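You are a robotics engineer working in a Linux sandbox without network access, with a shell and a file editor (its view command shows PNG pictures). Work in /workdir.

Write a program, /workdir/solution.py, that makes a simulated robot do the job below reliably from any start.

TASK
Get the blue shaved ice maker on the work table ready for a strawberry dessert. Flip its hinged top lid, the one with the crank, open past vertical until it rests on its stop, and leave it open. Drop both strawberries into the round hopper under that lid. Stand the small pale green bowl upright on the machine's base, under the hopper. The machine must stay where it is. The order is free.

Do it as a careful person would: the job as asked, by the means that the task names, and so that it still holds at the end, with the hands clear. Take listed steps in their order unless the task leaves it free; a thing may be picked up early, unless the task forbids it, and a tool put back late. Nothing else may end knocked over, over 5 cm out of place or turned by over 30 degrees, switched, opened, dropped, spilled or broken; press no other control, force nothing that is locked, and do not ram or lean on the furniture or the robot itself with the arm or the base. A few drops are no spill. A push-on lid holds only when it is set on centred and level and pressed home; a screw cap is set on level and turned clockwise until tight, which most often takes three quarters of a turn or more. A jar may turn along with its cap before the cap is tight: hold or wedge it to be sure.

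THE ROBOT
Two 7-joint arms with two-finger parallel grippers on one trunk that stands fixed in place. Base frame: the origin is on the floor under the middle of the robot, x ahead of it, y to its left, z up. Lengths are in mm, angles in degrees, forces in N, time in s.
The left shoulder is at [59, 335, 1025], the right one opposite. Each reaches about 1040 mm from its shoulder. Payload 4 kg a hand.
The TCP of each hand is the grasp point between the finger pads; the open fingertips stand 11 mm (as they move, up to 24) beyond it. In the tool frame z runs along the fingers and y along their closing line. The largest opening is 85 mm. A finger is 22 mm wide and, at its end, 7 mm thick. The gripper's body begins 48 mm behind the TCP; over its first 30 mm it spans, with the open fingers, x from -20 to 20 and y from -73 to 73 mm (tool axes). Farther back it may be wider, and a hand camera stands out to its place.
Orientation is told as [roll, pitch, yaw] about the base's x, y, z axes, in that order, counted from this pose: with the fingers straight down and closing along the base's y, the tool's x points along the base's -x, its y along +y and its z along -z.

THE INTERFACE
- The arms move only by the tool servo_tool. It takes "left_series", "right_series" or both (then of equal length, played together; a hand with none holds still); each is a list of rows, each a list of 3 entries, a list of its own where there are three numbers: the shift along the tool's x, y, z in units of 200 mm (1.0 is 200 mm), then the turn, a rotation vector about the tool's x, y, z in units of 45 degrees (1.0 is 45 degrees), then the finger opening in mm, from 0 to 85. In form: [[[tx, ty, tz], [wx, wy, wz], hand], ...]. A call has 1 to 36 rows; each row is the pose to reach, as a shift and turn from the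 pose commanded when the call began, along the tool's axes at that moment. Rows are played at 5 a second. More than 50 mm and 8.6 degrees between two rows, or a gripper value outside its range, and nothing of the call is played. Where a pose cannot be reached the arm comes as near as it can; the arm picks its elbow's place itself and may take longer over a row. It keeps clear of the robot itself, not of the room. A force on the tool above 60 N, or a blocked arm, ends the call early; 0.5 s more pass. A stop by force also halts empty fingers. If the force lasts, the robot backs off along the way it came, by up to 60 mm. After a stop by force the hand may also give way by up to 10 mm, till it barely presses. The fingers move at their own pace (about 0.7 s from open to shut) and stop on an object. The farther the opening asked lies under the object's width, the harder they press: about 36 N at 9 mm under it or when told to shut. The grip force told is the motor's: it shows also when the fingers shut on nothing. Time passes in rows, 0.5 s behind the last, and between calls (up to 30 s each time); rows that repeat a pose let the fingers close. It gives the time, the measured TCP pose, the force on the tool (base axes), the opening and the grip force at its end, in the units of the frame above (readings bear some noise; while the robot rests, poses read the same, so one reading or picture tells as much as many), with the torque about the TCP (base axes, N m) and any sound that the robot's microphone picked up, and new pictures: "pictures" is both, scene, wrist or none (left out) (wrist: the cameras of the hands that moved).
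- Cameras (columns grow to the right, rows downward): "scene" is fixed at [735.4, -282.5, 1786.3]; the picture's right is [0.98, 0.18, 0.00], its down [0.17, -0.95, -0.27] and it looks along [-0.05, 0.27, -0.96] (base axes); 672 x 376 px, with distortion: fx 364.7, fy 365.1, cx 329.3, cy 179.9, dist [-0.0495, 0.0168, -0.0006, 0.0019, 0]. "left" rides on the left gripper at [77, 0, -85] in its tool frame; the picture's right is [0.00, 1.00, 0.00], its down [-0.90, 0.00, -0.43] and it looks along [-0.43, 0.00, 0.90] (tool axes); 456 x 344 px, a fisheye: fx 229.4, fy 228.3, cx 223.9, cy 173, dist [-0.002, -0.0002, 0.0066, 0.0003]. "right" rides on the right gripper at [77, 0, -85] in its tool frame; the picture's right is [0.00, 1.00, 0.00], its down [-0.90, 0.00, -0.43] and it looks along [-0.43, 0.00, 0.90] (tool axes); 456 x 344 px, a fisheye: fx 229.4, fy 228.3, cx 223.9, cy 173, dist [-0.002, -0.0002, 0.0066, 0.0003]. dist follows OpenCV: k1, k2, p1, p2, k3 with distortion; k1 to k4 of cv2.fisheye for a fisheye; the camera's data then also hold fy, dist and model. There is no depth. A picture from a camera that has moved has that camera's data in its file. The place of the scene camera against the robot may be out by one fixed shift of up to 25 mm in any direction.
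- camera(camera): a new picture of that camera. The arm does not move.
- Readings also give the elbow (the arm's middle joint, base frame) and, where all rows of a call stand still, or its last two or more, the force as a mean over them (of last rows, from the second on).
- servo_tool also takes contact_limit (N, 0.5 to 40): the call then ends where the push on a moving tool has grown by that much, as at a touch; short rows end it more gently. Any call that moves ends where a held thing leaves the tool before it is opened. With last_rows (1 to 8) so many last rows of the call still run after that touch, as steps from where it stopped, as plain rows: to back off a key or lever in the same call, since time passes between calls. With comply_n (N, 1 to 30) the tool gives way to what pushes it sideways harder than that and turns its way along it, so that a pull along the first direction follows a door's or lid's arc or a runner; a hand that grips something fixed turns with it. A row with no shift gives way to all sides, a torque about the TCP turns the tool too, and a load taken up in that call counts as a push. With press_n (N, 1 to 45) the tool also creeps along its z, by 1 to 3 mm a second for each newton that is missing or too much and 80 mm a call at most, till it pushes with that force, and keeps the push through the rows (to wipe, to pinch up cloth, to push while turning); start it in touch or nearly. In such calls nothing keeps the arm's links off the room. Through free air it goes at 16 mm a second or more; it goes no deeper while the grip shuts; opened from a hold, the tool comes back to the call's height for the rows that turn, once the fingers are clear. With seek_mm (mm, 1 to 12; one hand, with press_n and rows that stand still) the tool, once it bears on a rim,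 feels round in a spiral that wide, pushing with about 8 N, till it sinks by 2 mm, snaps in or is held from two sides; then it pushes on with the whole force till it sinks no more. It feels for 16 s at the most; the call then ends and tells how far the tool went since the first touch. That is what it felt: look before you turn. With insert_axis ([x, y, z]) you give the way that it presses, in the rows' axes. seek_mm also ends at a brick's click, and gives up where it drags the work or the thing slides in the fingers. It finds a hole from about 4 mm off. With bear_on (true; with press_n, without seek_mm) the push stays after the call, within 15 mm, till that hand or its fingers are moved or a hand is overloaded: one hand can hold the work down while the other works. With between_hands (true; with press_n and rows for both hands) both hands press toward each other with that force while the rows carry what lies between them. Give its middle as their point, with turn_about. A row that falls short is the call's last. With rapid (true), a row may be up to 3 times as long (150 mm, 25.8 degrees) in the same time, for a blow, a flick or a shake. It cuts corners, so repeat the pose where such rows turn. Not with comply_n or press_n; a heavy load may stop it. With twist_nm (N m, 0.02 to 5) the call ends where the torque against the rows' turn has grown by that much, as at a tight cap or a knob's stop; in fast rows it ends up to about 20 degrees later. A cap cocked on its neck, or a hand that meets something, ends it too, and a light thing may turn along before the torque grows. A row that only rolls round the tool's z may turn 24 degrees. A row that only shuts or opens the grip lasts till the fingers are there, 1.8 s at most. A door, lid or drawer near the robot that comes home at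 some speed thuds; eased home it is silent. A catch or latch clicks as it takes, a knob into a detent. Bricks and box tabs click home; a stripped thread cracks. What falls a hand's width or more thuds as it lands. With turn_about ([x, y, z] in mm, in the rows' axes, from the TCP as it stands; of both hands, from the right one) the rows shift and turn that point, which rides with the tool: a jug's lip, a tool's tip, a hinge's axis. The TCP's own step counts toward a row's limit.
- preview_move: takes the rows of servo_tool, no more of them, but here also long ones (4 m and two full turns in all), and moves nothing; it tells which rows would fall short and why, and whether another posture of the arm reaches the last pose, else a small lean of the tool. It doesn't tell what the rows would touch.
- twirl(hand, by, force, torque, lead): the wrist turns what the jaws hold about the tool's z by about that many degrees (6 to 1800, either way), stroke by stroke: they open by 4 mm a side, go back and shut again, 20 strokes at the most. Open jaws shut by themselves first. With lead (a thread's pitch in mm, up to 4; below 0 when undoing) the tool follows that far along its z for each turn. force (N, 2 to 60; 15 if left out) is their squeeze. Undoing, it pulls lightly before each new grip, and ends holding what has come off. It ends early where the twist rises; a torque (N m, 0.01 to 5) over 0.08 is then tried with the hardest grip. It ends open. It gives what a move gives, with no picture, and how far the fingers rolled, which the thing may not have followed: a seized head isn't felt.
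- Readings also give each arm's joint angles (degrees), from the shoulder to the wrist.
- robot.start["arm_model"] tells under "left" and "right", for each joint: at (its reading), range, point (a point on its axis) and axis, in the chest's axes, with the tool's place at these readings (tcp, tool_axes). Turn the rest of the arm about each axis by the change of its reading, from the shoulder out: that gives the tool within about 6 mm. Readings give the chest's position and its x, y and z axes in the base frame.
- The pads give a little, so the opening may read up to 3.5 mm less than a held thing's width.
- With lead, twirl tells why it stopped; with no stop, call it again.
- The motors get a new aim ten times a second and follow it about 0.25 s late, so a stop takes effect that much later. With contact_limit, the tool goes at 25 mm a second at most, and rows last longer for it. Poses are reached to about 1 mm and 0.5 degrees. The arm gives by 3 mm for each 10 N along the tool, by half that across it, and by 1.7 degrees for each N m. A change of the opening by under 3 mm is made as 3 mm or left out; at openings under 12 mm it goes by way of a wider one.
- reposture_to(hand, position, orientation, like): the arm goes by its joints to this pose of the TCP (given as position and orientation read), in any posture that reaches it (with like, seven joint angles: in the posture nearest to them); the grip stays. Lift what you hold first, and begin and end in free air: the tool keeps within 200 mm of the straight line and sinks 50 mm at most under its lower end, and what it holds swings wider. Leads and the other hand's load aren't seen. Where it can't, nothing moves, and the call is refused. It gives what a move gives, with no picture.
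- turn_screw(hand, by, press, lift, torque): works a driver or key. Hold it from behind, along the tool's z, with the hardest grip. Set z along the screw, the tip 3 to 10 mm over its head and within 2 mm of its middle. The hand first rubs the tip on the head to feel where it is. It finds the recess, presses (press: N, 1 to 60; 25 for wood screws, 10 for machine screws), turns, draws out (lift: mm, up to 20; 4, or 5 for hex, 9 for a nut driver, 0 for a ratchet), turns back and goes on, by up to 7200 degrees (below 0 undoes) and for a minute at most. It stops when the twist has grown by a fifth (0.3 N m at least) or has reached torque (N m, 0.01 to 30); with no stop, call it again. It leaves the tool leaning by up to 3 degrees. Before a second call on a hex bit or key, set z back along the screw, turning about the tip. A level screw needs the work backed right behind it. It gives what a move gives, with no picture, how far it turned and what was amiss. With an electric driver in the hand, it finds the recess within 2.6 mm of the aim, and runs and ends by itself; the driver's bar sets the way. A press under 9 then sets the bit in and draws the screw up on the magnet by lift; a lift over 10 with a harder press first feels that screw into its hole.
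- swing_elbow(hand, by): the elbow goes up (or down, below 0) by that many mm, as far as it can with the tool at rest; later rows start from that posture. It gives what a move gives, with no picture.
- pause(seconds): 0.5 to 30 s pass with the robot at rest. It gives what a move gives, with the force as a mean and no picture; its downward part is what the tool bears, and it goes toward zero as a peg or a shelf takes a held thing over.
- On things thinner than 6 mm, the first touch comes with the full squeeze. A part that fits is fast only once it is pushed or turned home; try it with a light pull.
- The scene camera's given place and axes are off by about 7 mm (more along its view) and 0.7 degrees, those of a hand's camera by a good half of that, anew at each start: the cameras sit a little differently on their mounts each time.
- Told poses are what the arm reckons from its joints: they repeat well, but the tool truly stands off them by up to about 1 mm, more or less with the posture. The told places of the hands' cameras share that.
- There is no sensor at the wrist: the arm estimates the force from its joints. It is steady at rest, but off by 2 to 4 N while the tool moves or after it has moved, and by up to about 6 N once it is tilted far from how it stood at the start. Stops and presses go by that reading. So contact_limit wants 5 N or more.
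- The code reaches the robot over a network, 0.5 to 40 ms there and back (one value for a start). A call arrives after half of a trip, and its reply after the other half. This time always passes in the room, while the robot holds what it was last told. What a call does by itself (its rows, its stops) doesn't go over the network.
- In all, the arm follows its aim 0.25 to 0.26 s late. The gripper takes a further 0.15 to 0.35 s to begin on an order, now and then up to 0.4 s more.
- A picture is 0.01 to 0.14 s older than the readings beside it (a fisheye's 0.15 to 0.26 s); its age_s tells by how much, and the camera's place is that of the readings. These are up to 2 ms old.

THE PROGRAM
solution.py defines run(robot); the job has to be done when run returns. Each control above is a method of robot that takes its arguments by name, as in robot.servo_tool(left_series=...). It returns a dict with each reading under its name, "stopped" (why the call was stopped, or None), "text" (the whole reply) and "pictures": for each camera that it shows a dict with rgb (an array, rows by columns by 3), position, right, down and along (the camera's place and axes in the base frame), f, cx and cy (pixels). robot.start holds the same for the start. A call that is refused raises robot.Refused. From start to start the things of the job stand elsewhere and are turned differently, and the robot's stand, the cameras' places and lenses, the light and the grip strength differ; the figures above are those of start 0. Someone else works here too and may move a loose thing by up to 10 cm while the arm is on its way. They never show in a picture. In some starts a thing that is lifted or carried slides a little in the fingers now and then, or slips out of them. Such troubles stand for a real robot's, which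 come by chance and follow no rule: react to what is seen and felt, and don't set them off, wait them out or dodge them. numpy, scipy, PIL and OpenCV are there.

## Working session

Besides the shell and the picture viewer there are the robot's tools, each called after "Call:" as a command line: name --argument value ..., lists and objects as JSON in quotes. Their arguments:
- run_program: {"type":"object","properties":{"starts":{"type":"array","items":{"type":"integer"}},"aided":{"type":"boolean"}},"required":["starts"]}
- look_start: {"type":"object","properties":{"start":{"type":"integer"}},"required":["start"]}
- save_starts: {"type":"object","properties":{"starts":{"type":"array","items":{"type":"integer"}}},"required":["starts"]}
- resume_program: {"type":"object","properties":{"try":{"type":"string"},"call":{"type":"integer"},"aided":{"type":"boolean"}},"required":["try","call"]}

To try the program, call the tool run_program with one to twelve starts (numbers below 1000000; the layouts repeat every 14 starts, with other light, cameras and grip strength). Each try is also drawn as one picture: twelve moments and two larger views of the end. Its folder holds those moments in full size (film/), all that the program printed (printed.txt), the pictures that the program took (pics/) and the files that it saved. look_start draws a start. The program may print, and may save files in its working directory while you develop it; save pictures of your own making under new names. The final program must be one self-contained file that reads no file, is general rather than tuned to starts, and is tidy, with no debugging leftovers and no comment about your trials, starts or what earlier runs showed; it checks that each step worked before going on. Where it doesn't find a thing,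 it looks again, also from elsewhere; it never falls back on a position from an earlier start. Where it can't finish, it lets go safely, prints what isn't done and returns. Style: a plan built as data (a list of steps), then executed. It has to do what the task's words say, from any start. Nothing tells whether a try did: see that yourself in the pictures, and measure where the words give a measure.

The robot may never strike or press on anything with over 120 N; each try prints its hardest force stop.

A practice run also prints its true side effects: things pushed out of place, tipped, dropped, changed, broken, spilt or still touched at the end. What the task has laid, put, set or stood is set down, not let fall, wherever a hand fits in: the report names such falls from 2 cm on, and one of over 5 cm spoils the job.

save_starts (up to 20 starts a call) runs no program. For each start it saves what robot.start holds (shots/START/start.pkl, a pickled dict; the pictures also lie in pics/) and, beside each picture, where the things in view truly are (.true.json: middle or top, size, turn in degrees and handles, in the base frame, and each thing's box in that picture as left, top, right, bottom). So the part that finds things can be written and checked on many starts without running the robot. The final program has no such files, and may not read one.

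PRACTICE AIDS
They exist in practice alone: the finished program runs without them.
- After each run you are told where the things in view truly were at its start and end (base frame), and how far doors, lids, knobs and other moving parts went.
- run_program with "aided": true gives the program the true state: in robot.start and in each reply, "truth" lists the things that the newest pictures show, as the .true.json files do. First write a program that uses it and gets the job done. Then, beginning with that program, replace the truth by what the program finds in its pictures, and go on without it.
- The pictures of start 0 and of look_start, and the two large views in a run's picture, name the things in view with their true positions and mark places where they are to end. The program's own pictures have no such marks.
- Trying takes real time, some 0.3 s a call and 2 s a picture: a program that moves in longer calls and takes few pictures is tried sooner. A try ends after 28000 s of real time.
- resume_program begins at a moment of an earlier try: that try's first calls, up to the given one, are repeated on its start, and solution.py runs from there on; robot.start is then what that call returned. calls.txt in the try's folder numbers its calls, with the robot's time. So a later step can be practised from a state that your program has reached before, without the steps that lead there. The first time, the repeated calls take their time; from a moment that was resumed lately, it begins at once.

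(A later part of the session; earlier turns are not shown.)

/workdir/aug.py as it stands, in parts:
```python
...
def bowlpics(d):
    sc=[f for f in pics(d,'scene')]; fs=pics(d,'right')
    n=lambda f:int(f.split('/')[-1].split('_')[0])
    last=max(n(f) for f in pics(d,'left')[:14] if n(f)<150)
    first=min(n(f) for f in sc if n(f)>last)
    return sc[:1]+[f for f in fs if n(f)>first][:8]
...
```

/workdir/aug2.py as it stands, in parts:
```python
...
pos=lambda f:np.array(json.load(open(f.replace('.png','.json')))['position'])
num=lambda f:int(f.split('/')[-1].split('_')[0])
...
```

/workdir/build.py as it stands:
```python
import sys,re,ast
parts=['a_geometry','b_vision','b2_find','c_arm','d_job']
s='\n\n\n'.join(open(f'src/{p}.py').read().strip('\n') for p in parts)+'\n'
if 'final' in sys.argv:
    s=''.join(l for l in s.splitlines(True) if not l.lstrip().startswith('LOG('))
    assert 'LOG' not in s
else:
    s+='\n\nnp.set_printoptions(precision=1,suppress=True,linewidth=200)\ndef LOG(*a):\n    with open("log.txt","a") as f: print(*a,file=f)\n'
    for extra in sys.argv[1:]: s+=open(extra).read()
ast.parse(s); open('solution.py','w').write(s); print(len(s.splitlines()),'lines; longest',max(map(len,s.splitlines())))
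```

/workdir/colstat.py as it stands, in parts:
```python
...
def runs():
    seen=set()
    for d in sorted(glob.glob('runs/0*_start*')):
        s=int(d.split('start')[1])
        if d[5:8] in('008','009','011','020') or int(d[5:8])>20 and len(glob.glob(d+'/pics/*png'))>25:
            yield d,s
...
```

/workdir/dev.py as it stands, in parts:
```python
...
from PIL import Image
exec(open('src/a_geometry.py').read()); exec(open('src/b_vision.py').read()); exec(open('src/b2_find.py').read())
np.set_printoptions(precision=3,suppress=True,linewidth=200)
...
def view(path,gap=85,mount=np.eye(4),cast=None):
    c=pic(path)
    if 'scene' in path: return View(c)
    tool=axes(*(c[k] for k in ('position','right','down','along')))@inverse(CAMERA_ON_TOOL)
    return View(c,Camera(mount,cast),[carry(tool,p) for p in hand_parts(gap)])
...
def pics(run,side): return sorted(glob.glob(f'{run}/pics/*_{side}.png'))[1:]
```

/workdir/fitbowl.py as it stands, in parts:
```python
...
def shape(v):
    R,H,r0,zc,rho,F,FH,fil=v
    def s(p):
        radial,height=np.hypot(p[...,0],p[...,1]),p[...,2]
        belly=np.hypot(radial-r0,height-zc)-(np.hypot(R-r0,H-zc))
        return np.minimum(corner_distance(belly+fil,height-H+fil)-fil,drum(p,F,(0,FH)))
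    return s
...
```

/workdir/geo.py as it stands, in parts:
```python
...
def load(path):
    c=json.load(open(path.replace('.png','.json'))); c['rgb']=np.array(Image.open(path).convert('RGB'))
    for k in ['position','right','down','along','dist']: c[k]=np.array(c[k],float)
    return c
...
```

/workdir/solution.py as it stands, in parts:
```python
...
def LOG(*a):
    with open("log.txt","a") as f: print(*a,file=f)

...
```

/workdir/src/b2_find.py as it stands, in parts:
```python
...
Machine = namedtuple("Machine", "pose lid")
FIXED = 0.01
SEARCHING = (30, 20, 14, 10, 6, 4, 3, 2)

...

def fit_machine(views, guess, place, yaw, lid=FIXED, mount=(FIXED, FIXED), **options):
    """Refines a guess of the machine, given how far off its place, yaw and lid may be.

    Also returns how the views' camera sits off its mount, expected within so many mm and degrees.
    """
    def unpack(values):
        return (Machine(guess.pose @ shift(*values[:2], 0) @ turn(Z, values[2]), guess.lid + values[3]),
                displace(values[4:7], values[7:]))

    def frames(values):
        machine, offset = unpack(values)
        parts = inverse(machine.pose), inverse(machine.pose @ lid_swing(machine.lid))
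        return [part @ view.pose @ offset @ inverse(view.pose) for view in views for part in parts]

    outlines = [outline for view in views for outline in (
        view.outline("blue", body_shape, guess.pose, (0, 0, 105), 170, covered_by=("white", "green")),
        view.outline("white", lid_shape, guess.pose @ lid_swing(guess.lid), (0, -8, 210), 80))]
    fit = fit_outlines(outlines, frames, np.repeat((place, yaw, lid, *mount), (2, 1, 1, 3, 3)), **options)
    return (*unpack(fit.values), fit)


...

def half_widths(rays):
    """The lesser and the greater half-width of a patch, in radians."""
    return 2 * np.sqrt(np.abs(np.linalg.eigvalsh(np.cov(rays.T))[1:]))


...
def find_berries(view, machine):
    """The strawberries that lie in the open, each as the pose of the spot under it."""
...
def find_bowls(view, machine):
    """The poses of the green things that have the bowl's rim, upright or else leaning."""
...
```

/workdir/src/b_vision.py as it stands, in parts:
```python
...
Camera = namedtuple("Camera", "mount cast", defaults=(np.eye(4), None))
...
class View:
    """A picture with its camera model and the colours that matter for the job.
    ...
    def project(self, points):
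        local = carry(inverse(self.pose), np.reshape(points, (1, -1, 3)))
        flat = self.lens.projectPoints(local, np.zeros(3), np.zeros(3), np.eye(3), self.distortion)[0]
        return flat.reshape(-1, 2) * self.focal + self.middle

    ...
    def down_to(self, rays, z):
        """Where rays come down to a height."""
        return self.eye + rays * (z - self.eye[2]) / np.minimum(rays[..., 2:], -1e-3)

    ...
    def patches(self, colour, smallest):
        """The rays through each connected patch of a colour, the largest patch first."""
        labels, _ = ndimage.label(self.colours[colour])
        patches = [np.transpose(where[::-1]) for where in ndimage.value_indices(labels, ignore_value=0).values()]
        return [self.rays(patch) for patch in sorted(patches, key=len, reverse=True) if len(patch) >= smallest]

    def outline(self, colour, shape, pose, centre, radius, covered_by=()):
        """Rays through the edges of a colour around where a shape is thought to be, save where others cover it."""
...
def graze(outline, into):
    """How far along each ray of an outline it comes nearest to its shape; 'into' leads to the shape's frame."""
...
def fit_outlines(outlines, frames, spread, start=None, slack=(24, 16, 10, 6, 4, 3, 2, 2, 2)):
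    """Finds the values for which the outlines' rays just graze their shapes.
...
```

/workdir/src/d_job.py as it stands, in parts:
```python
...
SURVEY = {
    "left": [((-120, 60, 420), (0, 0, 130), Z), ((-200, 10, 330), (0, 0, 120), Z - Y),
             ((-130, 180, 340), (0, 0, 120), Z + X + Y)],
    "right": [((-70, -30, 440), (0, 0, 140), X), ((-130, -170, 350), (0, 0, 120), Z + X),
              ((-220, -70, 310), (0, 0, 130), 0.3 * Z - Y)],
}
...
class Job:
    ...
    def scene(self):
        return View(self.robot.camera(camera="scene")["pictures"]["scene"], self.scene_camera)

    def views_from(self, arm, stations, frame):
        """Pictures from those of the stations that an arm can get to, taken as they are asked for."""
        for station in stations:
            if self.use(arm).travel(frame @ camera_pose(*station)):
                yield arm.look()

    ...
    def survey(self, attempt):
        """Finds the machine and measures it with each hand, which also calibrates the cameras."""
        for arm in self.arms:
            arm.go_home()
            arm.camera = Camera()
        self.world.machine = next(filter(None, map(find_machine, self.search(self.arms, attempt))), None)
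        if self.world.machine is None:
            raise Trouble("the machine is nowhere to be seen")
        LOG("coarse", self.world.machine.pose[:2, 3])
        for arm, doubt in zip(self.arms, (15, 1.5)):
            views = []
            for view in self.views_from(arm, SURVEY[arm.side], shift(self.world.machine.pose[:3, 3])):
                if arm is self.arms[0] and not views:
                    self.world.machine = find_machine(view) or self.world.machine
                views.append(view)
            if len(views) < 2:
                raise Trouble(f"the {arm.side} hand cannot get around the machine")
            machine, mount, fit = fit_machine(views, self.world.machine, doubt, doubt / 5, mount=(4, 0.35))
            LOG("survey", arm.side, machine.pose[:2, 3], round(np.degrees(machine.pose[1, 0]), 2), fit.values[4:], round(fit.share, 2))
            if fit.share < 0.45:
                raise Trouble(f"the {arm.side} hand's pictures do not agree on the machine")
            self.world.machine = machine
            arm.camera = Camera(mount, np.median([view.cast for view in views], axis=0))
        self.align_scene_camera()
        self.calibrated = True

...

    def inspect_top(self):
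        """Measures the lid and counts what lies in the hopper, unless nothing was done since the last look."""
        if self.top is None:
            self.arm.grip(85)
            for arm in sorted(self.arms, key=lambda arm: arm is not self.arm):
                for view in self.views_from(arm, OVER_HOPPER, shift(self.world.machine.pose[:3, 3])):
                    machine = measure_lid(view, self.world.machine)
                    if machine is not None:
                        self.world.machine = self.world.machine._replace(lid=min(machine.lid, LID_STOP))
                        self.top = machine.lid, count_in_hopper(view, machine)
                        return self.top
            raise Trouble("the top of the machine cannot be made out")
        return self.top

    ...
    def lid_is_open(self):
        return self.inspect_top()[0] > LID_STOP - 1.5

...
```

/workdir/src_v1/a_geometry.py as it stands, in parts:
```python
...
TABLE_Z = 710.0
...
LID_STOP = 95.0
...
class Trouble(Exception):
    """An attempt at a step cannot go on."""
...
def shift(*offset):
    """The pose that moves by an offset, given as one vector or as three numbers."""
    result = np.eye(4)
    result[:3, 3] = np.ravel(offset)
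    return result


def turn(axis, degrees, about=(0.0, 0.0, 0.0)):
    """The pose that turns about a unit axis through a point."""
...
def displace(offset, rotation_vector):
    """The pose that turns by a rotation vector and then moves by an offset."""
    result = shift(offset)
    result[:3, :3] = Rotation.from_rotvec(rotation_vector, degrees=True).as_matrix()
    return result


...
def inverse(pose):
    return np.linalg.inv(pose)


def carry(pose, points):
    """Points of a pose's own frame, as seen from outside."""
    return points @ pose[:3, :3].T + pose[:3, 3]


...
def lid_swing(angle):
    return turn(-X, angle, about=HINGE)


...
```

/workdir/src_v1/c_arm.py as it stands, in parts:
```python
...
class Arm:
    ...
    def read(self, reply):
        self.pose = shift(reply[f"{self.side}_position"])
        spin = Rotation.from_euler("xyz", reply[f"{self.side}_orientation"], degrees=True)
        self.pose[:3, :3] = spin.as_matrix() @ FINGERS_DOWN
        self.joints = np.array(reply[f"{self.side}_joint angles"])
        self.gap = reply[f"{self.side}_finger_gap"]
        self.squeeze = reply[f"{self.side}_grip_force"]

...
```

```bash
cd /workdir && cat > t203.py <<'E'
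import sys; sys.argv=sys.argv[:1]+['none']
from aug2 import *
d='runs/023_start203'; B,M,Bo=T[203%14]; fs=pics(d,'left')[:3]; vs=[view(f) for f in fs]
for f,v in zip(fs,vs): print(v.eye-M,v.pose[:3,1],json.load(open(f.replace('.png','.json'))).get('age_s'))
m,mount,fit=fit_machine(vs,Machine(shift(M),0),.01,.01,mount=(4,.35)); print(fit.values,fit.share)
for v in vs:
    m,mo,fit=fit_machine([v],Machine(shift(M),0),.01,.01,mount=(4,.35)); print('single',fit.values[4:],fit.share)
for f in pics(d,'left')[3:12]:
    v=view(f,50); e=[(b[:2,3]-B[np.linalg.norm(B-b[:3,3],axis=1).argmin()][:2]).round(1) for b in find_berries(v,Machine(shift(M),95))]
    v=view(f,50,mount); e2=[(b[:2,3]-B[np.linalg.norm(B-b[:3,3],axis=1).argmin()][:2]).round(1) for b in find_berries(v,Machine(shift(M),95))]
    print(f[-12:],e,e2)
E
python t203.py; head -20 runs/023_start203/calls.txt | cut -c1-200
```

```text
[-123.8   62.4  420.1] [-0.815  0.396 -0.423] 0.223
[-204.3   11.4  330.7] [-0.385  0.829 -0.407] 0.209
[-134.7  181.3  339.4] [-0.904 -0.337 -0.264] 0.234
[ 0.    -0.    -0.     0.    -5.071  1.124 -0.712  0.092 -0.379 -0.016] 0.43439490445859874
single [-7.22  -4.297 -3.127 -0.412 -0.129 -0.407] 0.7185501066098081
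single [-5.608 -0.704 -0.573 -0.374 -0.174 -0.152] 0.7030411449016101
single [-7.421 -7.682 -4.205 -0.116 -0.43  -0.528] 0.6254612546125461
054_left.png [array([-5.9, -6.8]), array([ -6. , -12.4])] [array([-6.5,  0.1]), array([-5.6, -4.3])]
058_left.png [array([-6.2, -6. ]), array([ -7. , -11.7])] [array([-7.1,  0.3]), array([-6.7, -3.9])]
062_left.png [array([-5. , -5.5])] [array([-6.1,  0.4])]
090_left.png [] []
096_left.png [array([-3.3, -4.3])] [array([-2. ,  2.5])]
103_left.png [array([-3.2, -3.9])] [array([-1.9,  3. ])]
107_left.png [array([-2.9, -4.3])] [array([-2.2,  2. ])]
110_left.png [array([-3.4, -3.8])] [array([-3.1,  2.2])]
139_left.png [] []
1 8.1 s reposture_to
2 16.0 s reposture_to
3 16.0 s camera
4 20.5 s servo_tool
5 21.5 s pause
6 21.5 s camera
7 25.0 s servo_tool
8 26.0 s pause
9 26.1 s camera
10 29.8 s servo_tool
11 30.8 s pause
12 30.8 s camera
13 33.0 s servo_tool
14 36.5 s reposture_to
15 39.9 s servo_tool
16 40.9 s pause
17 40.9 s camera
18 43.3 s servo_tool
19 44.3 s pause
20 44.4 s camera
```

```bash
cd /workdir && cat > t203.py <<'E'
import sys; sys.argv=sys.argv[:1]+['none']
from aug2 import *
d='runs/023_start203'; B,M,Bo=T[203%14]; fs=pics(d,'left')[:3]; vs=[view(f) for f in fs]
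for pl in(.01,15):
  for mo in((4,.35),(15,3)):
    m,mount,fit=fit_machine(vs,Machine(shift(M),0),pl,pl/5,mount=mo,slack=(24,16,10,10,6,6,4,4,3,3,2,2,2,2)); print(pl,mo,fit.values,fit.share)
for f in fs:
    c=pic(f); print({k:c[k] for k in('f','fy','cx','cy','dist')})
print({k:c[k] for k in c if k!='rgb'})
for f in pics(d,'left')[:3]+pics(d,'right')[:3]:
    m,mo,fit=fit_machine([view(f)],Machine(shift(M),0),15,3); print(f[-13:],fit.values[:3],fit.share)
E
python t203.py; python - <<'E'
import pickle
for s in(7,3):
    st=pickle.load(open(f'/workdir/shots/{s}/start.pkl','rb')); print(st['chest position'],st['chest axes'])
E
```

```text
0.01 (4, 0.35) [ 0.    -0.    -0.     0.    -5.026  1.087 -0.748  0.079 -0.376 -0.036] 0.44331210191082804
0.01 (15, 3) [ 0.    -0.    -0.     0.    -4.793  1.284 -0.866  0.123 -0.426 -0.032] 0.4445859872611465
15 (4, 0.35) [ 2.284 -8.436 -0.283 -0.    -3.186 -8.616  1.049 -0.395  0.054 -0.172] 0.640764331210191
15 (15, 3) [ 2.436 -8.728 -0.161  0.    -3.11  -9.764  1.42  -0.568  0.056 -0.266] 0.640764331210191
{'f': 229.4, 'fy': 228.3, 'cx': 223.9, 'cy': 173.0, 'dist': [-0.002, -0.0002, 0.0066, 0.0003]}
{'f': 229.4, 'fy': 228.3, 'cx': 223.9, 'cy': 173.0, 'dist': [-0.002, -0.0002, 0.0066, 0.0003]}
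{'f': 229.4, 'fy': 228.3, 'cx': 223.9, 'cy': 173.0, 'dist': [-0.002, -0.0002, 0.0066, 0.0003]}
{'position': [645.3, 181.3, 1049.4], 'right': [0.0838, -0.7449, 0.6619], 'down': [-0.9038, -0.3366, -0.2644], 'along': [0.4197, -0.576, -0.7014], 'f': 229.4, 'cx': 223.9, 'cy': 173.0, 'fy': 228.3, 'dist': [-0.002, -0.0002, 0.0066, 0.0003], 'model': 'fisheye', 'age_s': 0.234}
/009_left.png [-4.143 -6.802 -1.054] 0.6247334754797441
/012_left.png [-4.782 -5.22  -0.7  ] 0.4847942754919499
/016_left.png [ -3.074 -13.099  -0.337] 0.584870848708487
022_right.png [8.121 4.257 0.078] 0.6314699792960663
026_right.png [ 7.821 10.339  0.074] 0.7359550561797753
030_right.png [11.335 -3.492  0.251] 0.6500956022944551
[0.0, 0.1, 1024.8] [[1.0, 0.0, 0.0], [0.0, 1.0, 0.0], [0.0, 0.0, 1.0]]
[0.1, -0.1, 1024.9] [[1.0, 0.0, 0.0], [0.0, 1.0, 0.0], [0.0, 0.0, 1.0]]
```

Call:
save_starts --starts '[203,122]'

```text
shots/203: start.pkl, pics/000_scene.true.json, pics/000_right.true.json, pics/000_left.true.json
shots/122: start.pkl, pics/000_scene.true.json, pics/000_right.true.json, pics/000_left.true.json
```

```bash
cd /workdir && cat > t203.py <<'E'
import sys; sys.argv=sys.argv[:1]+['none']
from aug2 import *
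d='runs/023_start203'; B,M,Bo=T[203%14]; fs=pics(d,'left'); vs=[view(f) for f in fs[:3]]
mounts_={'free':fit_machine(vs,Machine(shift(M),0),15,3,mount=(4,.35))[1],'fixed':fit_machine(vs,Machine(shift(M),0),.01,.01,mount=(4,.35))[1]}
late=[view(f,50) for f in fs[3:]]
m,mo,fit=fit_machine(late,Machine(shift(M),95),15,3,mount=(4,.35)); print('late',fit.values,fit.share); mounts_['late']=mo
for k,mo in mounts_.items():
  print(k)
  for f in fs:
    v=view(f,50,mo); m,_,fit=fit_machine([v],Machine(shift(M),0 if num(f)<40 else 95),15,3)
    e=[(b[:2,3]-B[np.linalg.norm(B-b[:3,3],axis=1).argmin()][:2]).round(1).tolist() for b in find_berries(v,m)]
    print('  ',f[-12:],fit.values[:3].round(1),round(fit.share,2),fit.support,e)
E
python t203.py
```

```text
late [  4.062 -11.299   0.547   0.001   6.046 -10.764  -2.404  -0.561  -0.1    -0.825] 0.5767119329673505
free
   009_left.png [ 2.3 -6.9 -0.8] 0.66 276 [[2.7, -5.0]]
   012_left.png [ 2.  -8.6 -0.3] 0.7 369 [[1.7, -10.6]]
   016_left.png [ 2.2 -9.  -0.4] 0.59 316 [[3.0, -8.9], [2.5, -6.1]]
   054_left.png [ 1.9 -4.6  0.5] 0.85 295 [[0.7, -3.8], [-0.9, -10.0]]
   058_left.png [ 0.3 -5.4  0.5] 0.75 195 [[1.2, -3.0], [-1.1, -9.5]]
   062_left.png [ 1.4 -3.5 -0.9] 0.95 248 [[2.8, -2.5]]
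   090_left.png [ 3.6 -3.6  0.1] 0.67 319 []
   096_left.png [ 0.8 -1.  -0.6] 0.33 174 [[3.7, -3.1]]
   103_left.png [ 1.  -0.7 -0.8] 0.29 169 [[3.9, -2.6]]
   107_left.png [ 2.6 -1.3  0.6] 0.7 227 [[5.4, -3.3]]
   110_left.png [ 2.   0.  -0.3] 0.56 131 [[6.2, -3.2]]
   139_left.png [ 3.6 -2.5  0.2] 0.67 318 []
fixed
   009_left.png [-2.8  0.5 -1.4] 0.55 209 [[-0.5, 2.6]]
   012_left.png [ 0.7 -0.3 -0.4] 0.67 342 [[2.4, -2.0]]
   016_left.png [-6.1 -5.  -0.9] 0.51 261 [[-5.7, -6.1], [-4.6, -2.0]]
   054_left.png [-5.  -1.3  0. ] 0.97 339 [[-6.5, 0.1], [-5.6, -4.3]]
   058_left.png [-7.5 -2.   0.2] 0.81 211 [[-7.1, 0.3], [-6.7, -3.9]]
   062_left.png [-7.7 -1.4 -0.5] 0.95 248 [[-6.1, 0.4]]
   090_left.png [-3.   1.  -0.2] 0.66 324 []
   096_left.png [-4.7  2.4 -0.1] 0.3 189 [[-2.0, 2.5]]
   103_left.png [-4.2  2.8 -0. ] 0.36 181 [[-1.9, 3.0]]
   107_left.png [-5.6  2.7 -0.1] 0.72 202 [[-2.2, 2.0]]
   110_left.png [-5.8  3.  -0.9] 0.56 131 [[-3.1, 2.2]]
   139_left.png [-3.2  1.   0.9] 0.62 301 []
late
   009_left.png [ -0.6 -14.8   0.4] 0.71 306 [[-2.0, -14.4]]
   012_left.png [ -6.3 -14.2   0.7] 0.66 362 [[-8.8, -18.1]]
   016_left.png [  4.1 -15.7   0.3] 0.43 211 [[4.5, -13.5], [1.9, -16.1]]
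   054_left.png [  4.3 -11.3   0.8] 1.0 348 [[2.5, -11.8], [0.7, -14.8]]
   058_left.png [  3.6 -11.8   0.3] 0.95 247 [[2.6, -11.9], [1.0, -14.1]]
   062_left.png [  3.2 -13.6   0.3] 0.83 229 [[3.6, -12.0]]
   090_left.png [  4.2 -10.9  -0.2] 0.67 317 []
   096_left.png [0.1 3.  3.6] 0.11 59 [[3.4, -11.3]]
   103_left.png [4.1 6.1 6. ] 0.11 58 [[3.5, -10.9]]
   107_left.png [ 8.9 -6.2  6. ] 0.4 131 [[4.6, -12.3]]
   110_left.png [ 5.1 -6.6  5.6] 0.25 75 [[4.6, -12.5]]
   139_left.png [  4.3 -10.4   0.3] 0.69 328 []
```

```bash
cd /workdir && cat > mounts.py <<'E'
import sys; sys.argv=sys.argv[:1]+['none']
from aug2 import *
def one(a):
    d,s=a; B,M,Bo=T[s%14]; r=f'{s:3d}'; 
    for side in('left','right'):
        fs=pics(d,side); m,mo,fit=fit_machine([view(f) for f in fs[:3]],Machine(shift(M),0),15,3,mount=(4,.35))
        r+=f' | {fit.values[:2].round(1)} {fit.values[4:7].round(1)} {fit.values[7:].round(1)} {fit.share:.2f} f{pic(fs[0])["f"]}'
        if side=='left':
            e=[min(np.linalg.norm(B[:,:2]-b[:2,3],axis=1)) for f in fs[3:12] for b in find_berries(view(f,50,mo),m._replace(lid=95))]
            r+=f' berry {np.median(e):.1f}'
    return r
if __name__=='__main__':
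    seen={}
    for d,s in runs(): seen.setdefault(s,d)
    with Pool(2) as p:
        for r in p.imap(one,[(d,s) for s,d in seen.items()]): print(r)
E
python mounts.py
```

```text
  1 | [-0.7 -0.1] [ 0.8  0.1 -0.5] [0.3 0.1 0.2] 0.66 f229.4 berry 1.7 | [-0.8  0.3] [5.  1.1 3.8] [ 0.4 -0.1 -0.2] 0.70 f229.4
100 | [ 0.9 -0.5] [ 0.4 -1.6  3.6] [-0.1  0.2  0.2] 0.67 f229.4 berry 0.9 | [-0.4 -0.4] [-4.5 -0.9 -4. ] [ 0.1  0.4 -0.2] 0.72 f229.4
101 | [-0.4 -0.7] [-2.2  4.2 -2.4] [-0.3  0.  -0.1] 0.69 f229.4 berry 1.3 | [-1.2 -0.6] [ 3.1 -0.6  2.5] [-0.2  0.1 -0.2] 0.75 f229.4
102 | [-1.   0.8] [-1.  -1.7  2.2] [ 0.   0.4 -0.2] 0.69 f229.4 berry 2.8 | [1.2 0.2] [1.8 0.8 3. ] [ 0.   0.1 -0.3] 0.78 f229.4
103 | [ 1.1 -0.6] [ -1.4  -2.  -14.5] [-0.3  0.1  0. ] 0.64 f229.4 berry 1.7 | [-0.1 -0.5] [ 2.6 -1.5  4.5] [-0.2 -0.1  0.2] 0.72 f229.4
104 | [ 0.2 -0.6] [-0.5 -1.  -2.3] [ 0.3  0.  -0.4] 0.70 f229.4 berry 1.2 | [-0.5 -0.6] [-1.1  1.3 -5.1] [-0.1  0.1 -0.2] 0.72 f229.4
105 | [ 1.  -0.9] [-1.5 -1.  -0.2] [-0.2  0.2  0. ] 0.69 f229.4 berry 1.6 | [ 0.3 -0.4] [-1.9  3.  -2.6] [-0.5 -0.2  0.1] 0.72 f229.4
106 | [ 2.2 -0.7] [-0.2 -2.5 -4. ] [-0.4  0.4  0.1] 0.67 f229.4 berry 2.6 | [-0.8  0.8] [-1.1 -2.3 -6.7] [ 0.1  0.1 -0.1] 0.68 f229.4
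107 | [ 0.4 -1.4] [-2.3 -4.2  8.8] [-0.  -0.  -0.2] 0.67 f229.4 berry 1.0 | [1.2 0.6] [ 1.3 -0.4 -2.8] [-0.4  0.1 -0. ] 0.73 f229.4
108 | [-0.   0.4] [-1.5 -2.5 -1.7] [-0.  -0.2 -0.1] 0.66 f229.4 berry 1.3 | [ 0.9 -0.8] [-0.8 -1.3 -8.6] [-0.   0.1 -0.1] 0.70 f229.4
109 | [-0.4 -0.9] [ 0.8  0.  -2. ] [-0.2  0.4  0.3] 0.68 f229.4 berry 1.0 | [-0.6  0.5] [ 0.3 -2.7 -9.3] [-0.3 -0.  -0. ] 0.72 f229.4
110 | [0.5 0.3] [ 0.8 -2.   8.9] [-0.   0.2 -0. ] 0.67 f229.4 berry 1.4 | [-0.1 -0.1] [ 1.7  2.5 -0.2] [-0.1  0.  -0.1] 0.73 f229.4
111 | [0.6 0.1] [-4.   0.5 -0.3] [-0.3 -0.3 -0. ] 0.67 f229.4 berry 0.9 | [-0.3 -0.6] [1.6 0.4 3. ] [-0.2  0.   0.1] 0.72 f229.4
112 | [-0.  -1.5] [-2.8  0.6 -7.7] [-0.2  0.2 -0.2] 0.69 f229.4 berry 1.3 | [-0.1 -0.4] [-0.9 -1.8  2.3] [-0.2  0.3  0.1] 0.72 f229.4
113 | [ 1.9 -0.8] [ 0.8 -2.4  3.9] [-0.7 -0.   0.2] 0.68 f229.4 berry 1.6 | [ 0.8 -1. ] [2.4 2.5 3.4] [-0.5  0.1  0.1] 0.66 f229.4
116 | [ 0.8 -0.9] [-2.1 -4.6  2.4] [ 0.1 -0.1 -0.2] 0.66 f229.4 berry 1.3 | [-0.7 -0.6] [ 1.2 -1.5  8.1] [ 0.   0.2 -0. ] 0.72 f229.4
120 | [ 0.  -0.7] [ 3.  -1.1 -6.2] [-0.   0.2  0.2] 0.66 f229.4 berry 1.5 | [-0.3 -0.2] [ 4.5 -0.3  6.6] [-0.2 -0.   0.1] 0.68 f229.4
121 | [ 0.1 -0.1] [-0.  -1.8  0.1] [ 0.   0.1 -0.2] 0.67 f229.4 berry 1.1 | [0.2 0.6] [ 3.8 -1.2  0.6] [-0.6  0.3  0.1] 0.73 f229.4
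122 | [ 0.8 -0.7] [ 0.7 -0.4  0.1] [-0.1  0.1 -0.1] 0.68 f229.4 berry 0.8 | [-1.8  3.3] [ 0.1  3.8 -7.8] [-0.1 -0.2 -0. ] 0.71 f229.4
123 | [ 1.1 -0.7] [-0.3  0.4  0.7] [-0.6  0.2 -0.3] 0.65 f229.4 berry 1.8 | [ 0.4 -1.6] [ 0.8 -0.8 -7.8] [-0.2  0.2 -0.1] 0.71 f229.4
124 | [-0.4  0.4] [ 4.8  2.6 -6.6] [-0.3  0.6  0. ] 0.64 f229.4 berry 1.2 | [1.2 1.4] [ 2.  -3.9  1. ] [ 0.1 -0.1 -0.2] 0.72 f229.4
125 | [-0.2  0.4] [0.2 4.2 0.7] [0.4 0.1 0.1] 0.71 f229.4 berry 0.5 | [-0.2  0.4] [1.5 1.2 1. ] [ 0.2  0.5 -0.3] 0.72 f229.4
126 | [ 1.2 -0.6] [-0.5  3.  10.2] [-0.   0.   0.1] 0.70 f229.4 berry 1.2 | [-0.1 -1. ] [5.  0.9 0.8] [ 0.1  0.2 -0. ] 0.69 f229.4
127 | [ 0.2 -0. ] [-0.3  2.4 -1. ] [-0.1  0.1 -0.2] 0.66 f229.4 berry 0.8 | [-0.1  0.3] [-0.4  0.3 -6. ] [-0.5 -0.3  0.3] 0.69 f229.4
200 | [ 0.9 -0.2] [-5.2  1.5 -3.9] [-0.1  0.3  0.1] 0.68 f229.4 berry 1.1 | [ 0.8 -0.4] [ 5.3 -4.6 -6.1] [-0.2  0.1  0.1] 0.68 f229.4
201 | [-0.6  0.1] [ 4.3 -5.5 -2.5] [-0.1  0.2 -0. ] 0.64 f229.4 berry 0.8 | [ 0.  -0.5] [ 1.8 -4.5  5.3] [-0.2  0.2 -0.1] 0.70 f229.4
202 | [ 1.  -0.3] [ 1.2 -1.7  5.6] [-0.2  0.5 -0.2] 0.65 f229.4 berry 1.8 | [-0.9  0. ] [-0.3  2.8 -2.6] [-0.3  0.3 -0.1] 0.71 f229.4
203 | [ 2.3 -8.4] [-3.2 -8.6  1. ] [-0.4  0.1 -0.2] 0.64 f229.4 berry 4.9 | [ 0.6 -0.1] [ 2.9  4.5 -5.9] [-0.5  0.5 -0.1] 0.72 f229.4
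204 | [ 1.4 -0.1] [-1.3  0.  -3.3] [-0.1 -0.1  0.3] 0.68 f229.4 berry 2.6 | [0.7 0.5] [-1.9  2.9  3.8] [-0.2  0.1 -0.1] 0.70 f229.4
205 | [ 0.3 -0.5] [-1.9 -0.8  0.8] [-0.  -0.  -0.1] 0.67 f229.4 berry 0.8 | [-0.2  0.1] [ 0.2  0.4 -1.7] [-0.3 -0.2  0.3] 0.72 f229.4
206 | [0.3 0.2] [-3.3  0.4 -5.1] [ 0.4  0.2 -0.5] 0.67 f229.4 berry 1.4 | [ 1.2 -0. ] [  3.9  -2.3 -11.1] [-0.  -0.1 -0. ] 0.69 f229.4
```

```bash
cd /workdir && cat > t203.py <<'E'
import sys; sys.argv=sys.argv[:1]+['none']
from aug2 import *
from scipy.optimize import least_squares
d='runs/023_start203'; B,M,Bo=T[203%14]; fs=pics(d,'left')
# per view: camera offset that puts the machine at its true place (weak prior)
for f in fs:
    v=view(f,85 if num(f)<40 else 50); m,mo,fit=fit_machine([v],Machine(shift(M),0 if num(f)<40 else 95),.01,.01,mount=(10,.35))
    print(f[-12:],fit.values[4:7].round(1),fit.values[7:].round(2),round(fit.share,2),fit.support,'| eye',(v.eye-M).round(),'base shift',(v.pose[:3,:3]@fit.values[4:7]).round(1))
vs=[view(f) for f in fs[:3]]
m,mo,fit=fit_machine(vs,Machine(shift(M),0),15,3,mount=(4,.35))
ims=[]
for f in fs[:3]:
    v=view(f,85,mo); im=cv2.resize(np.array(pic(f)['rgb']),None,fx=3,fy=3,interpolation=cv2.INTER_CUBIC)
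    for col,shape,pose,c,rad,cov in(('blue',body_shape,m.pose,(0,0,105),170,('white','green')),('white',lid_shape,m.pose,(0,-8,210),80,())):
        o=v.outline(col,shape,pose,c,rad,cov); into=inverse(pose); dep=graze(o,into); P=o.eye+dep[:,None]*o.rays; miss=shape(carry(into,P))/(dep*o.pixel)
        for p,e in zip(v.project(P),miss): cv2.circle(im,tuple((p*3+1).round().astype(int).tolist()),2,(0,255,0) if abs(e)<1.2 else (255,0,0) if e>0 else (255,255,0),-1)
    ims.append(im[250:830,380:1000])
Image.fromarray(np.hstack(ims)).save('/tmp/a.png')
E
python t203.py
```

```text
009_left.png [-8.  -4.4 -3.6] [-0.42 -0.01 -0.36] 0.72 338 | eye [-124.   62.  420.] base shift [5.8 6.1 5. ]
012_left.png [-5.9 -0.7 -0.5] [-0.37 -0.11 -0.14] 0.7 393 | eye [-204.   11.  331.] base shift [3.5 2.8 4. ]
016_left.png [-8.4 -8.8 -4.7] [-0.28 -0.25 -0.46] 0.63 344 | eye [-135.  181.  339.] base shift [ 5.3 12.   0.1]
054_left.png [-6.8 -5.7 -2. ] [-0.32 -0.28 -0.03] 0.99 344 | eye [-190.   13.  287.] base shift [5.5 6.8 2.5]
058_left.png [-6.7 -7.2 -1.9] [-0.39 -0.14 -0.4 ] 1.0 259 | eye [-136.   17.  200.] base shift [7.  6.7 2.5]
062_left.png [-5.7 -6.6 -0.5] [-0.12 -0.32 -0.58] 0.97 254 | eye [-100.   18.  140.] base shift [6.5 5.7 1. ]
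090_left.png [-3.7 -3.3 -2.9] [-0.07 -0.41 -0.17] 0.63 297 | eye [-35.  -5. 459.] base shift [2.7 3.7 3.6]
096_left.png [-6.1 -5.4 -0.9] [-0.36  0.22 -0.01] 0.34 188 | eye [ 32. 158. 291.] base shift [ 6.8  4.4 -0.5]
103_left.png [-6.  -5.5 -0.9] [-0.4   0.22  0.06] 0.38 216 | eye [ 41. 163. 291.] base shift [ 6.9  4.3 -0.6]
107_left.png [-10.6   0.4 -14.2] [-0.32  0.11  0.09] 0.68 208 | eye [ 59. 159. 193.] base shift [ 6.   9.4 13.8]
110_left.png [-1.8 -6.7  3.2] [-0.13  0.09 -0.23] 0.56 130 | eye [ 72. 156. 124.] base shift [ 5.8  0.4 -4.9]
139_left.png [-3. -4. -3.] [-0.17 -0.36 -0.04] 0.66 306 | eye [-34.  -5. 460.] base shift [3.3 3.  3.8]
```

View /tmp/a.png

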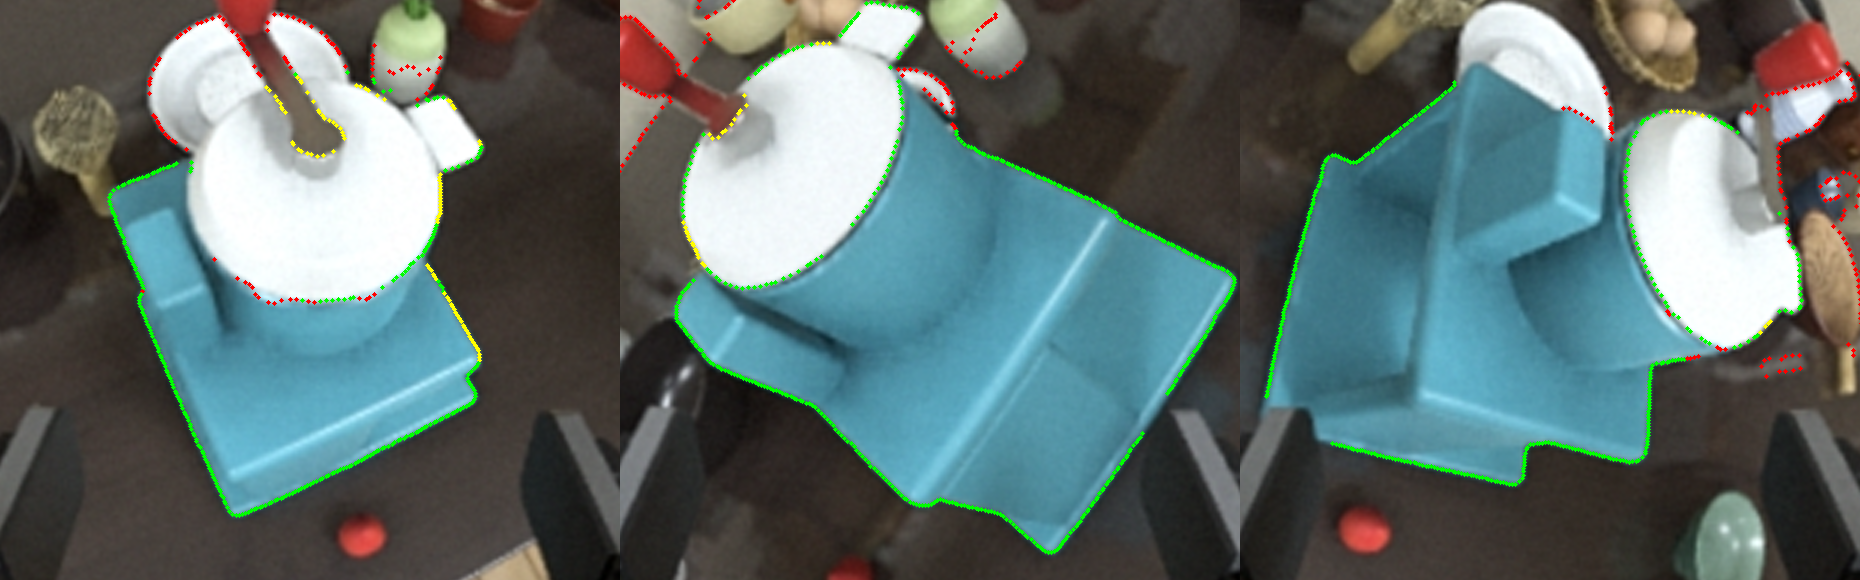

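```bash
cd /workdir && cat > wob.py <<'E'
import sys; sys.argv=sys.argv[:1]+['none']
from aug2 import *
def fitw(groups,guess,place,yaw,wob,mount=(4,4,7,.35,.35,.35)):
    views=[v for g in groups for v in g]; gi=[k for k,g in enumerate(groups) for v in g]; n=len(groups)
    def unpack(x): return Machine(guess.pose@shift(*x[:2],0)@turn(Z,x[2]),0),[displace(x[3+6*k:6+6*k],x[6+6*k:9+6*k]) for k in range(n)]
    def frames(x):
        m,offs=unpack(x); W=x[3+6*n:].reshape(-1,3); i=inverse(m.pose)
        return [i@shift(w)@v.pose@offs[k]@inverse(v.pose) for v,k,w in zip(views,gi,W) for _ in(0,1)]
    outl=[o for v in views for o in(v.outline("blue",body_shape,guess.pose,(0,0,105),170,covered_by=("white","green")),v.outline("white",lid_shape,guess.pose,(0,-8,210),80))]
    fit=fit_outlines(outl,frames,np.r_[place,place,yaw,np.tile(mount,n),np.full(3*len(views),wob)])
    return (*unpack(fit.values),fit)
def one(a):
    d,s=a; B,M,Bo=T[s%14]; L=[view(f) for f in pics(d,'left')[:3]]; R=[view(f) for f in pics(d,'right')[:3]]; g=Machine(shift(M+(3,-3,0)),0); res={}
    m,ml,_=fit_machine(L,g,15,3,mount=(4,.35)); m,mr,_=fit_machine(R,m,1.5,.3,mount=(4,.35)); res['now']=m,(ml,mr)
    for w in(.01,.7,1.5): res[f'joint{w}']=fitw([L,R],g,15,3,w)[:2]
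    out={}
    close=[f for f in pics(d,'left')[3:14] if pos(f)[2]<870]
    bp=[f for f in bowlpics(d)[1:5] if pos(f)[2]<900 and np.linalg.norm(pos(f)[:2]-Bo[:2])<160]
    for k,(m,(ml,mr)) in res.items():
        e=[min(np.linalg.norm(B[:,:2]-b[:2,3],axis=1)) for f in close for b in find_berries(view(f,50,ml),m._replace(lid=95)) if np.linalg.norm(b[:3,3]-pos(f))<190]
        eb=[np.linalg.norm(b[:2,3]-Bo[:2]) for f in bp for b in find_bowls(view(f,30,mr),m)]; eb=[x for x in eb if x<15]
        out[k]=(np.linalg.norm(m.pose[:3,3]-M),max(e) if e else np.nan,max(eb) if eb else np.nan)
    return s,out
if __name__=='__main__':
    seen={}
    for d,s in runs(): seen.setdefault(s,d)
    with Pool(2) as p: A=p.map(one,[(d,s) for s,d in seen.items()])
    for k in A[0][1]:
        E=np.array([o[k] for s,o in A]); print(k,'machine/berry/bowl rms',np.sqrt(np.nanmean(E**2,0)).round(2),'max',np.nanmax(E,0).round(1),[(s,np.round(o[k],1).tolist()) for s,o in A if s in(203,122,102,106)])
E
time python wob.py
```

```text
now machine/berry/bowl rms [1.1  2.63 1.27] max [3.4 7.  3.8] [(102, [1.0, 2.8, 0.8]), (106, [1.0, 4.1, 0.6]), (122, [3.4, 1.7, 3.8]), (203, [1.0, 7.0, 1.1])]
joint0.01 machine/berry/bowl rms [0.83 2.32 1.21] max [2.  5.7 3.8] [(102, [0.5, 2.6, 0.7]), (106, [0.5, 2.2, 1.0]), (122, [2.0, 2.8, 3.8]), (203, [0.7, 5.7, 1.4])]
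joint0.7 machine/berry/bowl rms [0.96 2.05 1.34] max [3.2 3.3 3.1] [(102, [0.5, 2.2, 0.8]), (106, [0.6, 1.8, 0.8]), (122, [2.0, 2.6, 3.0]), (203, [3.2, 2.7, 3.1])]
joint1.5 machine/berry/bowl rms [0.97 2.06 1.44] max [3.3 3.5 3. ] [(102, [0.5, 2.3, 1.0]), (106, [0.5, 1.8, 0.7]), (122, [1.7, 2.3, 2.7]), (203, [3.3, 2.7, 3.0])]
real	1m36.991s
user	3m8.430s
sys	0m1.378s
```

```bash
cd /workdir && cp -r src src_v2 && python - <<'E'
p='src/b2_find.py'; s=open(p).read()
old=s[s.index('def fit_machine'):s.index('def half_widths')]
new='''def fit_machine(series, guess, place=FIXED, yaw=FIXED, lid=FIXED, mount=FIXED, wobble=FIXED, **options):
    """Refines a guess of the machine from series of views, each series taken by one camera.

    The arguments tell how far off each thing may be: the machine's place, yaw and lid, a camera
    on its mount (three shifts and three turns) and the arm's reckoning of a single view.
    Returns the machine, each camera's mount and the fit.
    """
    views = [(view, camera) for camera, taken in enumerate(series) for view in taken]
    spreads = [(place, place), (yaw, lid), np.resize(mount, 6 * len(series)), np.resize(wobble, 3 * len(views))]

    def unpack(values):
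        offset, (spin, swing), mounts, wobbles = np.split(values, np.cumsum([len(each) for each in spreads[:-1]]))
        return (Machine(guess.pose @ shift(*offset, 0) @ turn(Z, spin), guess.lid + swing),
                [displace(*each) for each in mounts.reshape(-1, 2, 3)], wobbles.reshape(-1, 3))

    def frames(values):
        machine, mounts, wobbles = unpack(values)
        parts = inverse(machine.pose), inverse(machine.pose @ lid_swing(machine.lid))
        return [part @ shift(offset) @ view.pose @ mounts[camera] @ inverse(view.pose)
                for (view, camera), offset in zip(views, wobbles) for part in parts]

    outlines = [outline for view, _ in views for outline in (
        view.outline("blue", body_shape, guess.pose, (0, 0, 105), 170, covered_by=("white", "green")),
        view.outline("white", lid_shape, guess.pose @ lid_swing(guess.lid), (0, -8, 210), 80))]
    fit = fit_outlines(outlines, frames, np.concatenate(spreads), **options)
    return (*unpack(fit.values)[:2], fit)


def find_machine(view):
    """The machine, as far as one picture from above tells, or None."""
    def refine(guesses):
        fits = [fit_machine([[view]], guess, place=40, yaw=25, wobble=8, slack=SEARCHING) for guess in guesses]
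        return sorted(fits, key=lambda result: -result[2].support)

    for rays in view.patches("blue", 400)[:2]:
        middle, _ = cv2.minEnclosingCircle(view.down_to(rays, TABLE_Z + 80)[:, :2].astype(np.float32))
        rough = refine(Machine(shift(*middle, TABLE_Z) @ turn(Z, yaw), 0.0) for yaw in range(0, 360, 30))
        machine, _, fit = refine(result[0] for result in rough[:4])[0]
        if fit.support > 100 and fit.share > 0.4:
            return machine
    return None


def measure_lid(view, machine):
    """The machine with its lid as a picture from above shows it, or None."""
    fits = [fit_machine([[view]], machine._replace(lid=angle), place=2, yaw=0.5, lid=15, wobble=1)
            for angle in np.linspace(0, LID_STOP, 6)]
    machine, _, fit = max(fits, key=lambda result: result[2].support)
    LOG("lid", round(machine.lid, 1), fit.values[:3], round(fit.share, 2), [f[2].support for f in fits])
    return machine if fit.support > 60 else None


'''
s=s.replace(old,new)
s=s.replace('''SEARCHING = (''','''HAND_MOUNT = (4, 4, 7, 0.35, 0.35, 0.35)
SCENE_MOUNT = (20, 20, 20, 0.7, 0.7, 0.7)
SEARCHING = (''')
open(p,'w').write(s)

p='src/d_job.py'; s=open(p).read()
old=s[s.index('        for arm, doubt in zip('):s.index('    def inspect_top')]
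new='''        series = []
        for arm in self.arms:
            views = []
            for view in self.views_from(arm, SURVEY[arm.side], shift(self.world.machine.pose[:3, 3])):
                if not series and not views:
                    self.world.machine = find_machine(view) or self.world.machine
                views.append(view)
            if len(views) < 2:
                raise Trouble(f"the {arm.side} hand cannot get around the machine")
            series.append(views)
            machine, mounts, fit = fit_machine(series, self.world.machine, 15, 3, mount=HAND_MOUNT, wobble=0.7)
            LOG("survey", arm.side, machine.pose[:2, 3], round(np.degrees(machine.pose[1, 0]), 2), [m[:3, 3] for m in mounts], round(fit.share, 2))
            if fit.share < 0.45:
                raise Trouble("the hands' pictures do not agree on the machine")
            self.world.machine = machine
        for arm, views, mount in zip(self.arms, series, mounts):
            arm.camera = Camera(mount, np.median([view.cast for view in views], axis=0))
        self.align_scene_camera()
        self.calibrated = True

    def machine_is_known(self):
        return self.calibrated

    def align_scene_camera(self):
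        """Corrects the fixed camera so that it sees the machine where the hands do."""
        view = self.scene()
        _, (mount,), fit = fit_machine([[view]], self.world.machine, mount=SCENE_MOUNT, slack=SEARCHING)
        LOG("scene", mount[:3, 3], fit.support, fit.share)
        if fit.support > 100:
            self.scene_camera = Camera(mount, view.cast)

'''
s=s.replace(old,new)
s=s.replace("LID_STOP - 1.5","LID_STOP - 2.5")
open(p,'w').write(s)
E
cat > scn.py <<'E'
import sys; sys.argv=sys.argv[:1]+['none']
from aug2 import *
def one(a):
    d,s=a; B,M,Bo=T[s%14]; sc=pics(d,'scene'); t=time.time()
    c=find_machine(view(sc[0])); t1=time.time()-t
    L=[view(f) for f in pics(d,'left')[:3]]; R=[view(f) for f in pics(d,'right')[:3]]
    g=find_machine(L[0]); t=time.time()
    m,ms,f1=fit_machine([L],g,15,3,mount=HAND_MOUNT,wobble=.7); m,ms,f2=fit_machine([L,R],m,15,3,mount=HAND_MOUNT,wobble=.7); t2=time.time()-t
    v=view(sc[1]); _,(mo,),fit=fit_machine([[v]],m,mount=SCENE_MOUNT,slack=SEARCHING)
    v=View(pic(sc[2]),Camera(mo,v.cast)); mm=m._replace(lid=95)
    e=[round(min(np.linalg.norm(B[:,:2]-b[:2,3],axis=1))) for b in find_berries(v,mm)]; eb=[round(np.linalg.norm(Bo[:2]-b[:2,3])) for b in find_bowls(v,mm)]
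    tops=sorted([f for sd in('left','right') for f in pics(d,sd)[3:] if np.linalg.norm(pos(f)-M-(-35,-5,460))<15],key=num)[:4]
    lids=[measure_lid(view(f,85,ms['right' in f]),mm).lid for f in tops]
    yaw=lambda m:round(np.degrees(np.arctan2(m.pose[1,0],m.pose[0,0])))
    return f"{s} coarse {np.linalg.norm(c.pose[:3,3]-M):.0f} y{yaw(c)} first {np.linalg.norm(g.pose[:3,3]-M):.0f} y{yaw(g)} final {np.linalg.norm(m.pose[:3,3]-M):.1f} sh {f2.share:.2f} scene {fit.support} {e} {eb} lid {np.round(lids,1)} t {t1:.0f} {t2:.0f}"
if __name__=='__main__':
    seen={}
    for d,s in runs(): seen.setdefault(s,d)
    with Pool(2) as p:
        for r in p.imap(one,[(d,s) for s,d in seen.items()]): print(r)
E
python scn.py
```

```text
1 coarse 19 y0 first 2 y1 final 0.9 sh 0.67 scene 225 [5, 4] [5] lid [94.8 94.9 95.  95. ] t 1 2
100 coarse 19 y-1 first 2 y1 final 0.4 sh 0.70 scene 165 [8, 10] [6] lid [94.9 95.1 94.8 94.9] t 2 2
101 coarse 7 y0 first 7 y0 final 1.0 sh 0.71 scene 220 [] [2] lid [95.  95.2 95.1 94.9] t 1 2
102 coarse 18 y0 first 5 y0 final 0.5 sh 0.73 scene 295 [2, 3] [] lid [95.1 94.8 94.6 94.9] t 1 2
103 coarse 9 y0 first 8 y0 final 0.3 sh 0.69 scene 329 [2] [3] lid [95.4 95.3 95.1 95.3] t 1 2
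104 coarse 18 y0 first 2 y0 final 0.6 sh 0.70 scene 130 [6] [11] lid [94.8 95.1 95.2 94.5] t 1 2
105 coarse 11 y0 first 1 y0 final 0.7 sh 0.70 scene 384 [1] [3] lid [95.  95.  95.1 95.1] t 1 2
106 coarse 13 y0 first 5 y0 final 0.6 sh 0.68 scene 335 [2, 3] [0] lid [94.8 94.9 95.  93.9] t 1 2
107 coarse 8 y0 first 7 y0 final 0.6 sh 0.70 scene 215 [5] [1] lid [95.3 95.1 95.5 95.2] t 1 2
108 coarse 4 y0 first 3 y0 final 0.6 sh 0.69 scene 215 [5, 3] [6] lid [94.9 94.2 95.  94.5] t 1 2
109 coarse 8 y0 first 3 y1 final 0.8 sh 0.70 scene 299 [5] [4] lid [95.1 94.9 94.8 95.3] t 1 2
110 coarse 9 y-1 first 6 y0 final 0.1 sh 0.71 scene 236 [3, 3] [7] lid [ 94.9 100.5  95.1  95.1] t 1 2
111 coarse 19 y0 first 6 y0 final 0.2 sh 0.70 scene 271 [1] [4] lid [95.1 95.3 95.2 95.2] t 1 2
112 coarse 10 y0 first 6 y0 final 0.9 sh 0.70 scene 239 [4, 2] [2] lid [94.9 94.9 94.8 95.1] t 1 2
113 coarse 4 y1 first 3 y0 final 1.3 sh 0.67 scene 239 [4] [3] lid [95.  95.1 95.2 95.1] t 1 2
116 coarse 13 y-1 first 5 y0 final 0.7 sh 0.69 scene 284 [] [6] lid [95.  95.1 95.1 95. ] t 1 2
120 coarse 16 y0 first 4 y0 final 0.6 sh 0.68 scene 191 [5, 1] [] lid [94.9 94.7 95.  95. ] t 1 2
121 coarse 7 y-1 first 2 y0 final 0.5 sh 0.70 scene 314 [3] [2] lid [95.1 95.2 95.  95.1] t 1 2
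122 coarse 9 y1 first 1 y0 final 2.2 sh 0.70 scene 173 [2, 6] [11] lid [94.7 94.8 94.7 94.9] t 1 2
123 coarse 25 y90 first 5 y0 final 1.3 sh 0.68 scene 154 [] [17] lid [95.  95.3 95.3 95.1] t 1 2
124 coarse 15 y0 first 11 y0 final 1.1 sh 0.67 scene 263 [2, 1] [2] lid [95.5 95.  95.  95. ] t 1 2
125 coarse 18 y0 first 2 y0 final 0.5 sh 0.72 scene 212 [4, 4] [7] lid [94.8 95.1 95.2 94.6] t 1 1
126 coarse 23 y1 first 0 y0 final 0.7 sh 0.70 scene 177 [3] [13] lid [ 94.9 100.6  95.1  95.1] t 1 2
127 coarse 12 y0 first 3 y0 final 0.3 sh 0.68 scene 296 [1, 0] [1] lid [95.  95.2 95.1 95.1] t 1 2
200 coarse 5 y0 first 5 y0 final 0.9 sh 0.68 scene 326 [] [3] lid [95.2 94.8 94.9 95. ] t 1 2
201 coarse 18 y1 first 7 y0 final 0.4 sh 0.68 scene 250 [] [3] lid [94.9 94.9 95.2 99.2] t 1 2
202 coarse 8 y0 first 4 y0 final 0.3 sh 0.69 scene 200 [] [2] lid [95.  95.  95.1 95.1] t 1 2
203 coarse 8 y0 first 8 y-1 final 3.2 sh 0.71 scene 301 [5, 2] [5] lid [95.1 95.4 95.1 95.3] t 1 2
204 coarse 9 y0 first 4 y1 final 0.8 sh 0.69 scene 336 [4, 1] [1] lid [94.8 94.9 95.  94.9] t 1 2
205 coarse 8 y0 first 2 y0 final 0.2 sh 0.69 scene 278 [3, 2] [] lid [95.  95.2 95.3 94.9] t 1 2
206 coarse 5 y0 first 1 y0 final 0.8 sh 0.69 scene 226 [5, 4] [6] lid [95.4 95.3 95.3 95.2] t 2 1
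```

```bash
cd /workdir && python build.py
```

```text
1153 lines; longest 152
```

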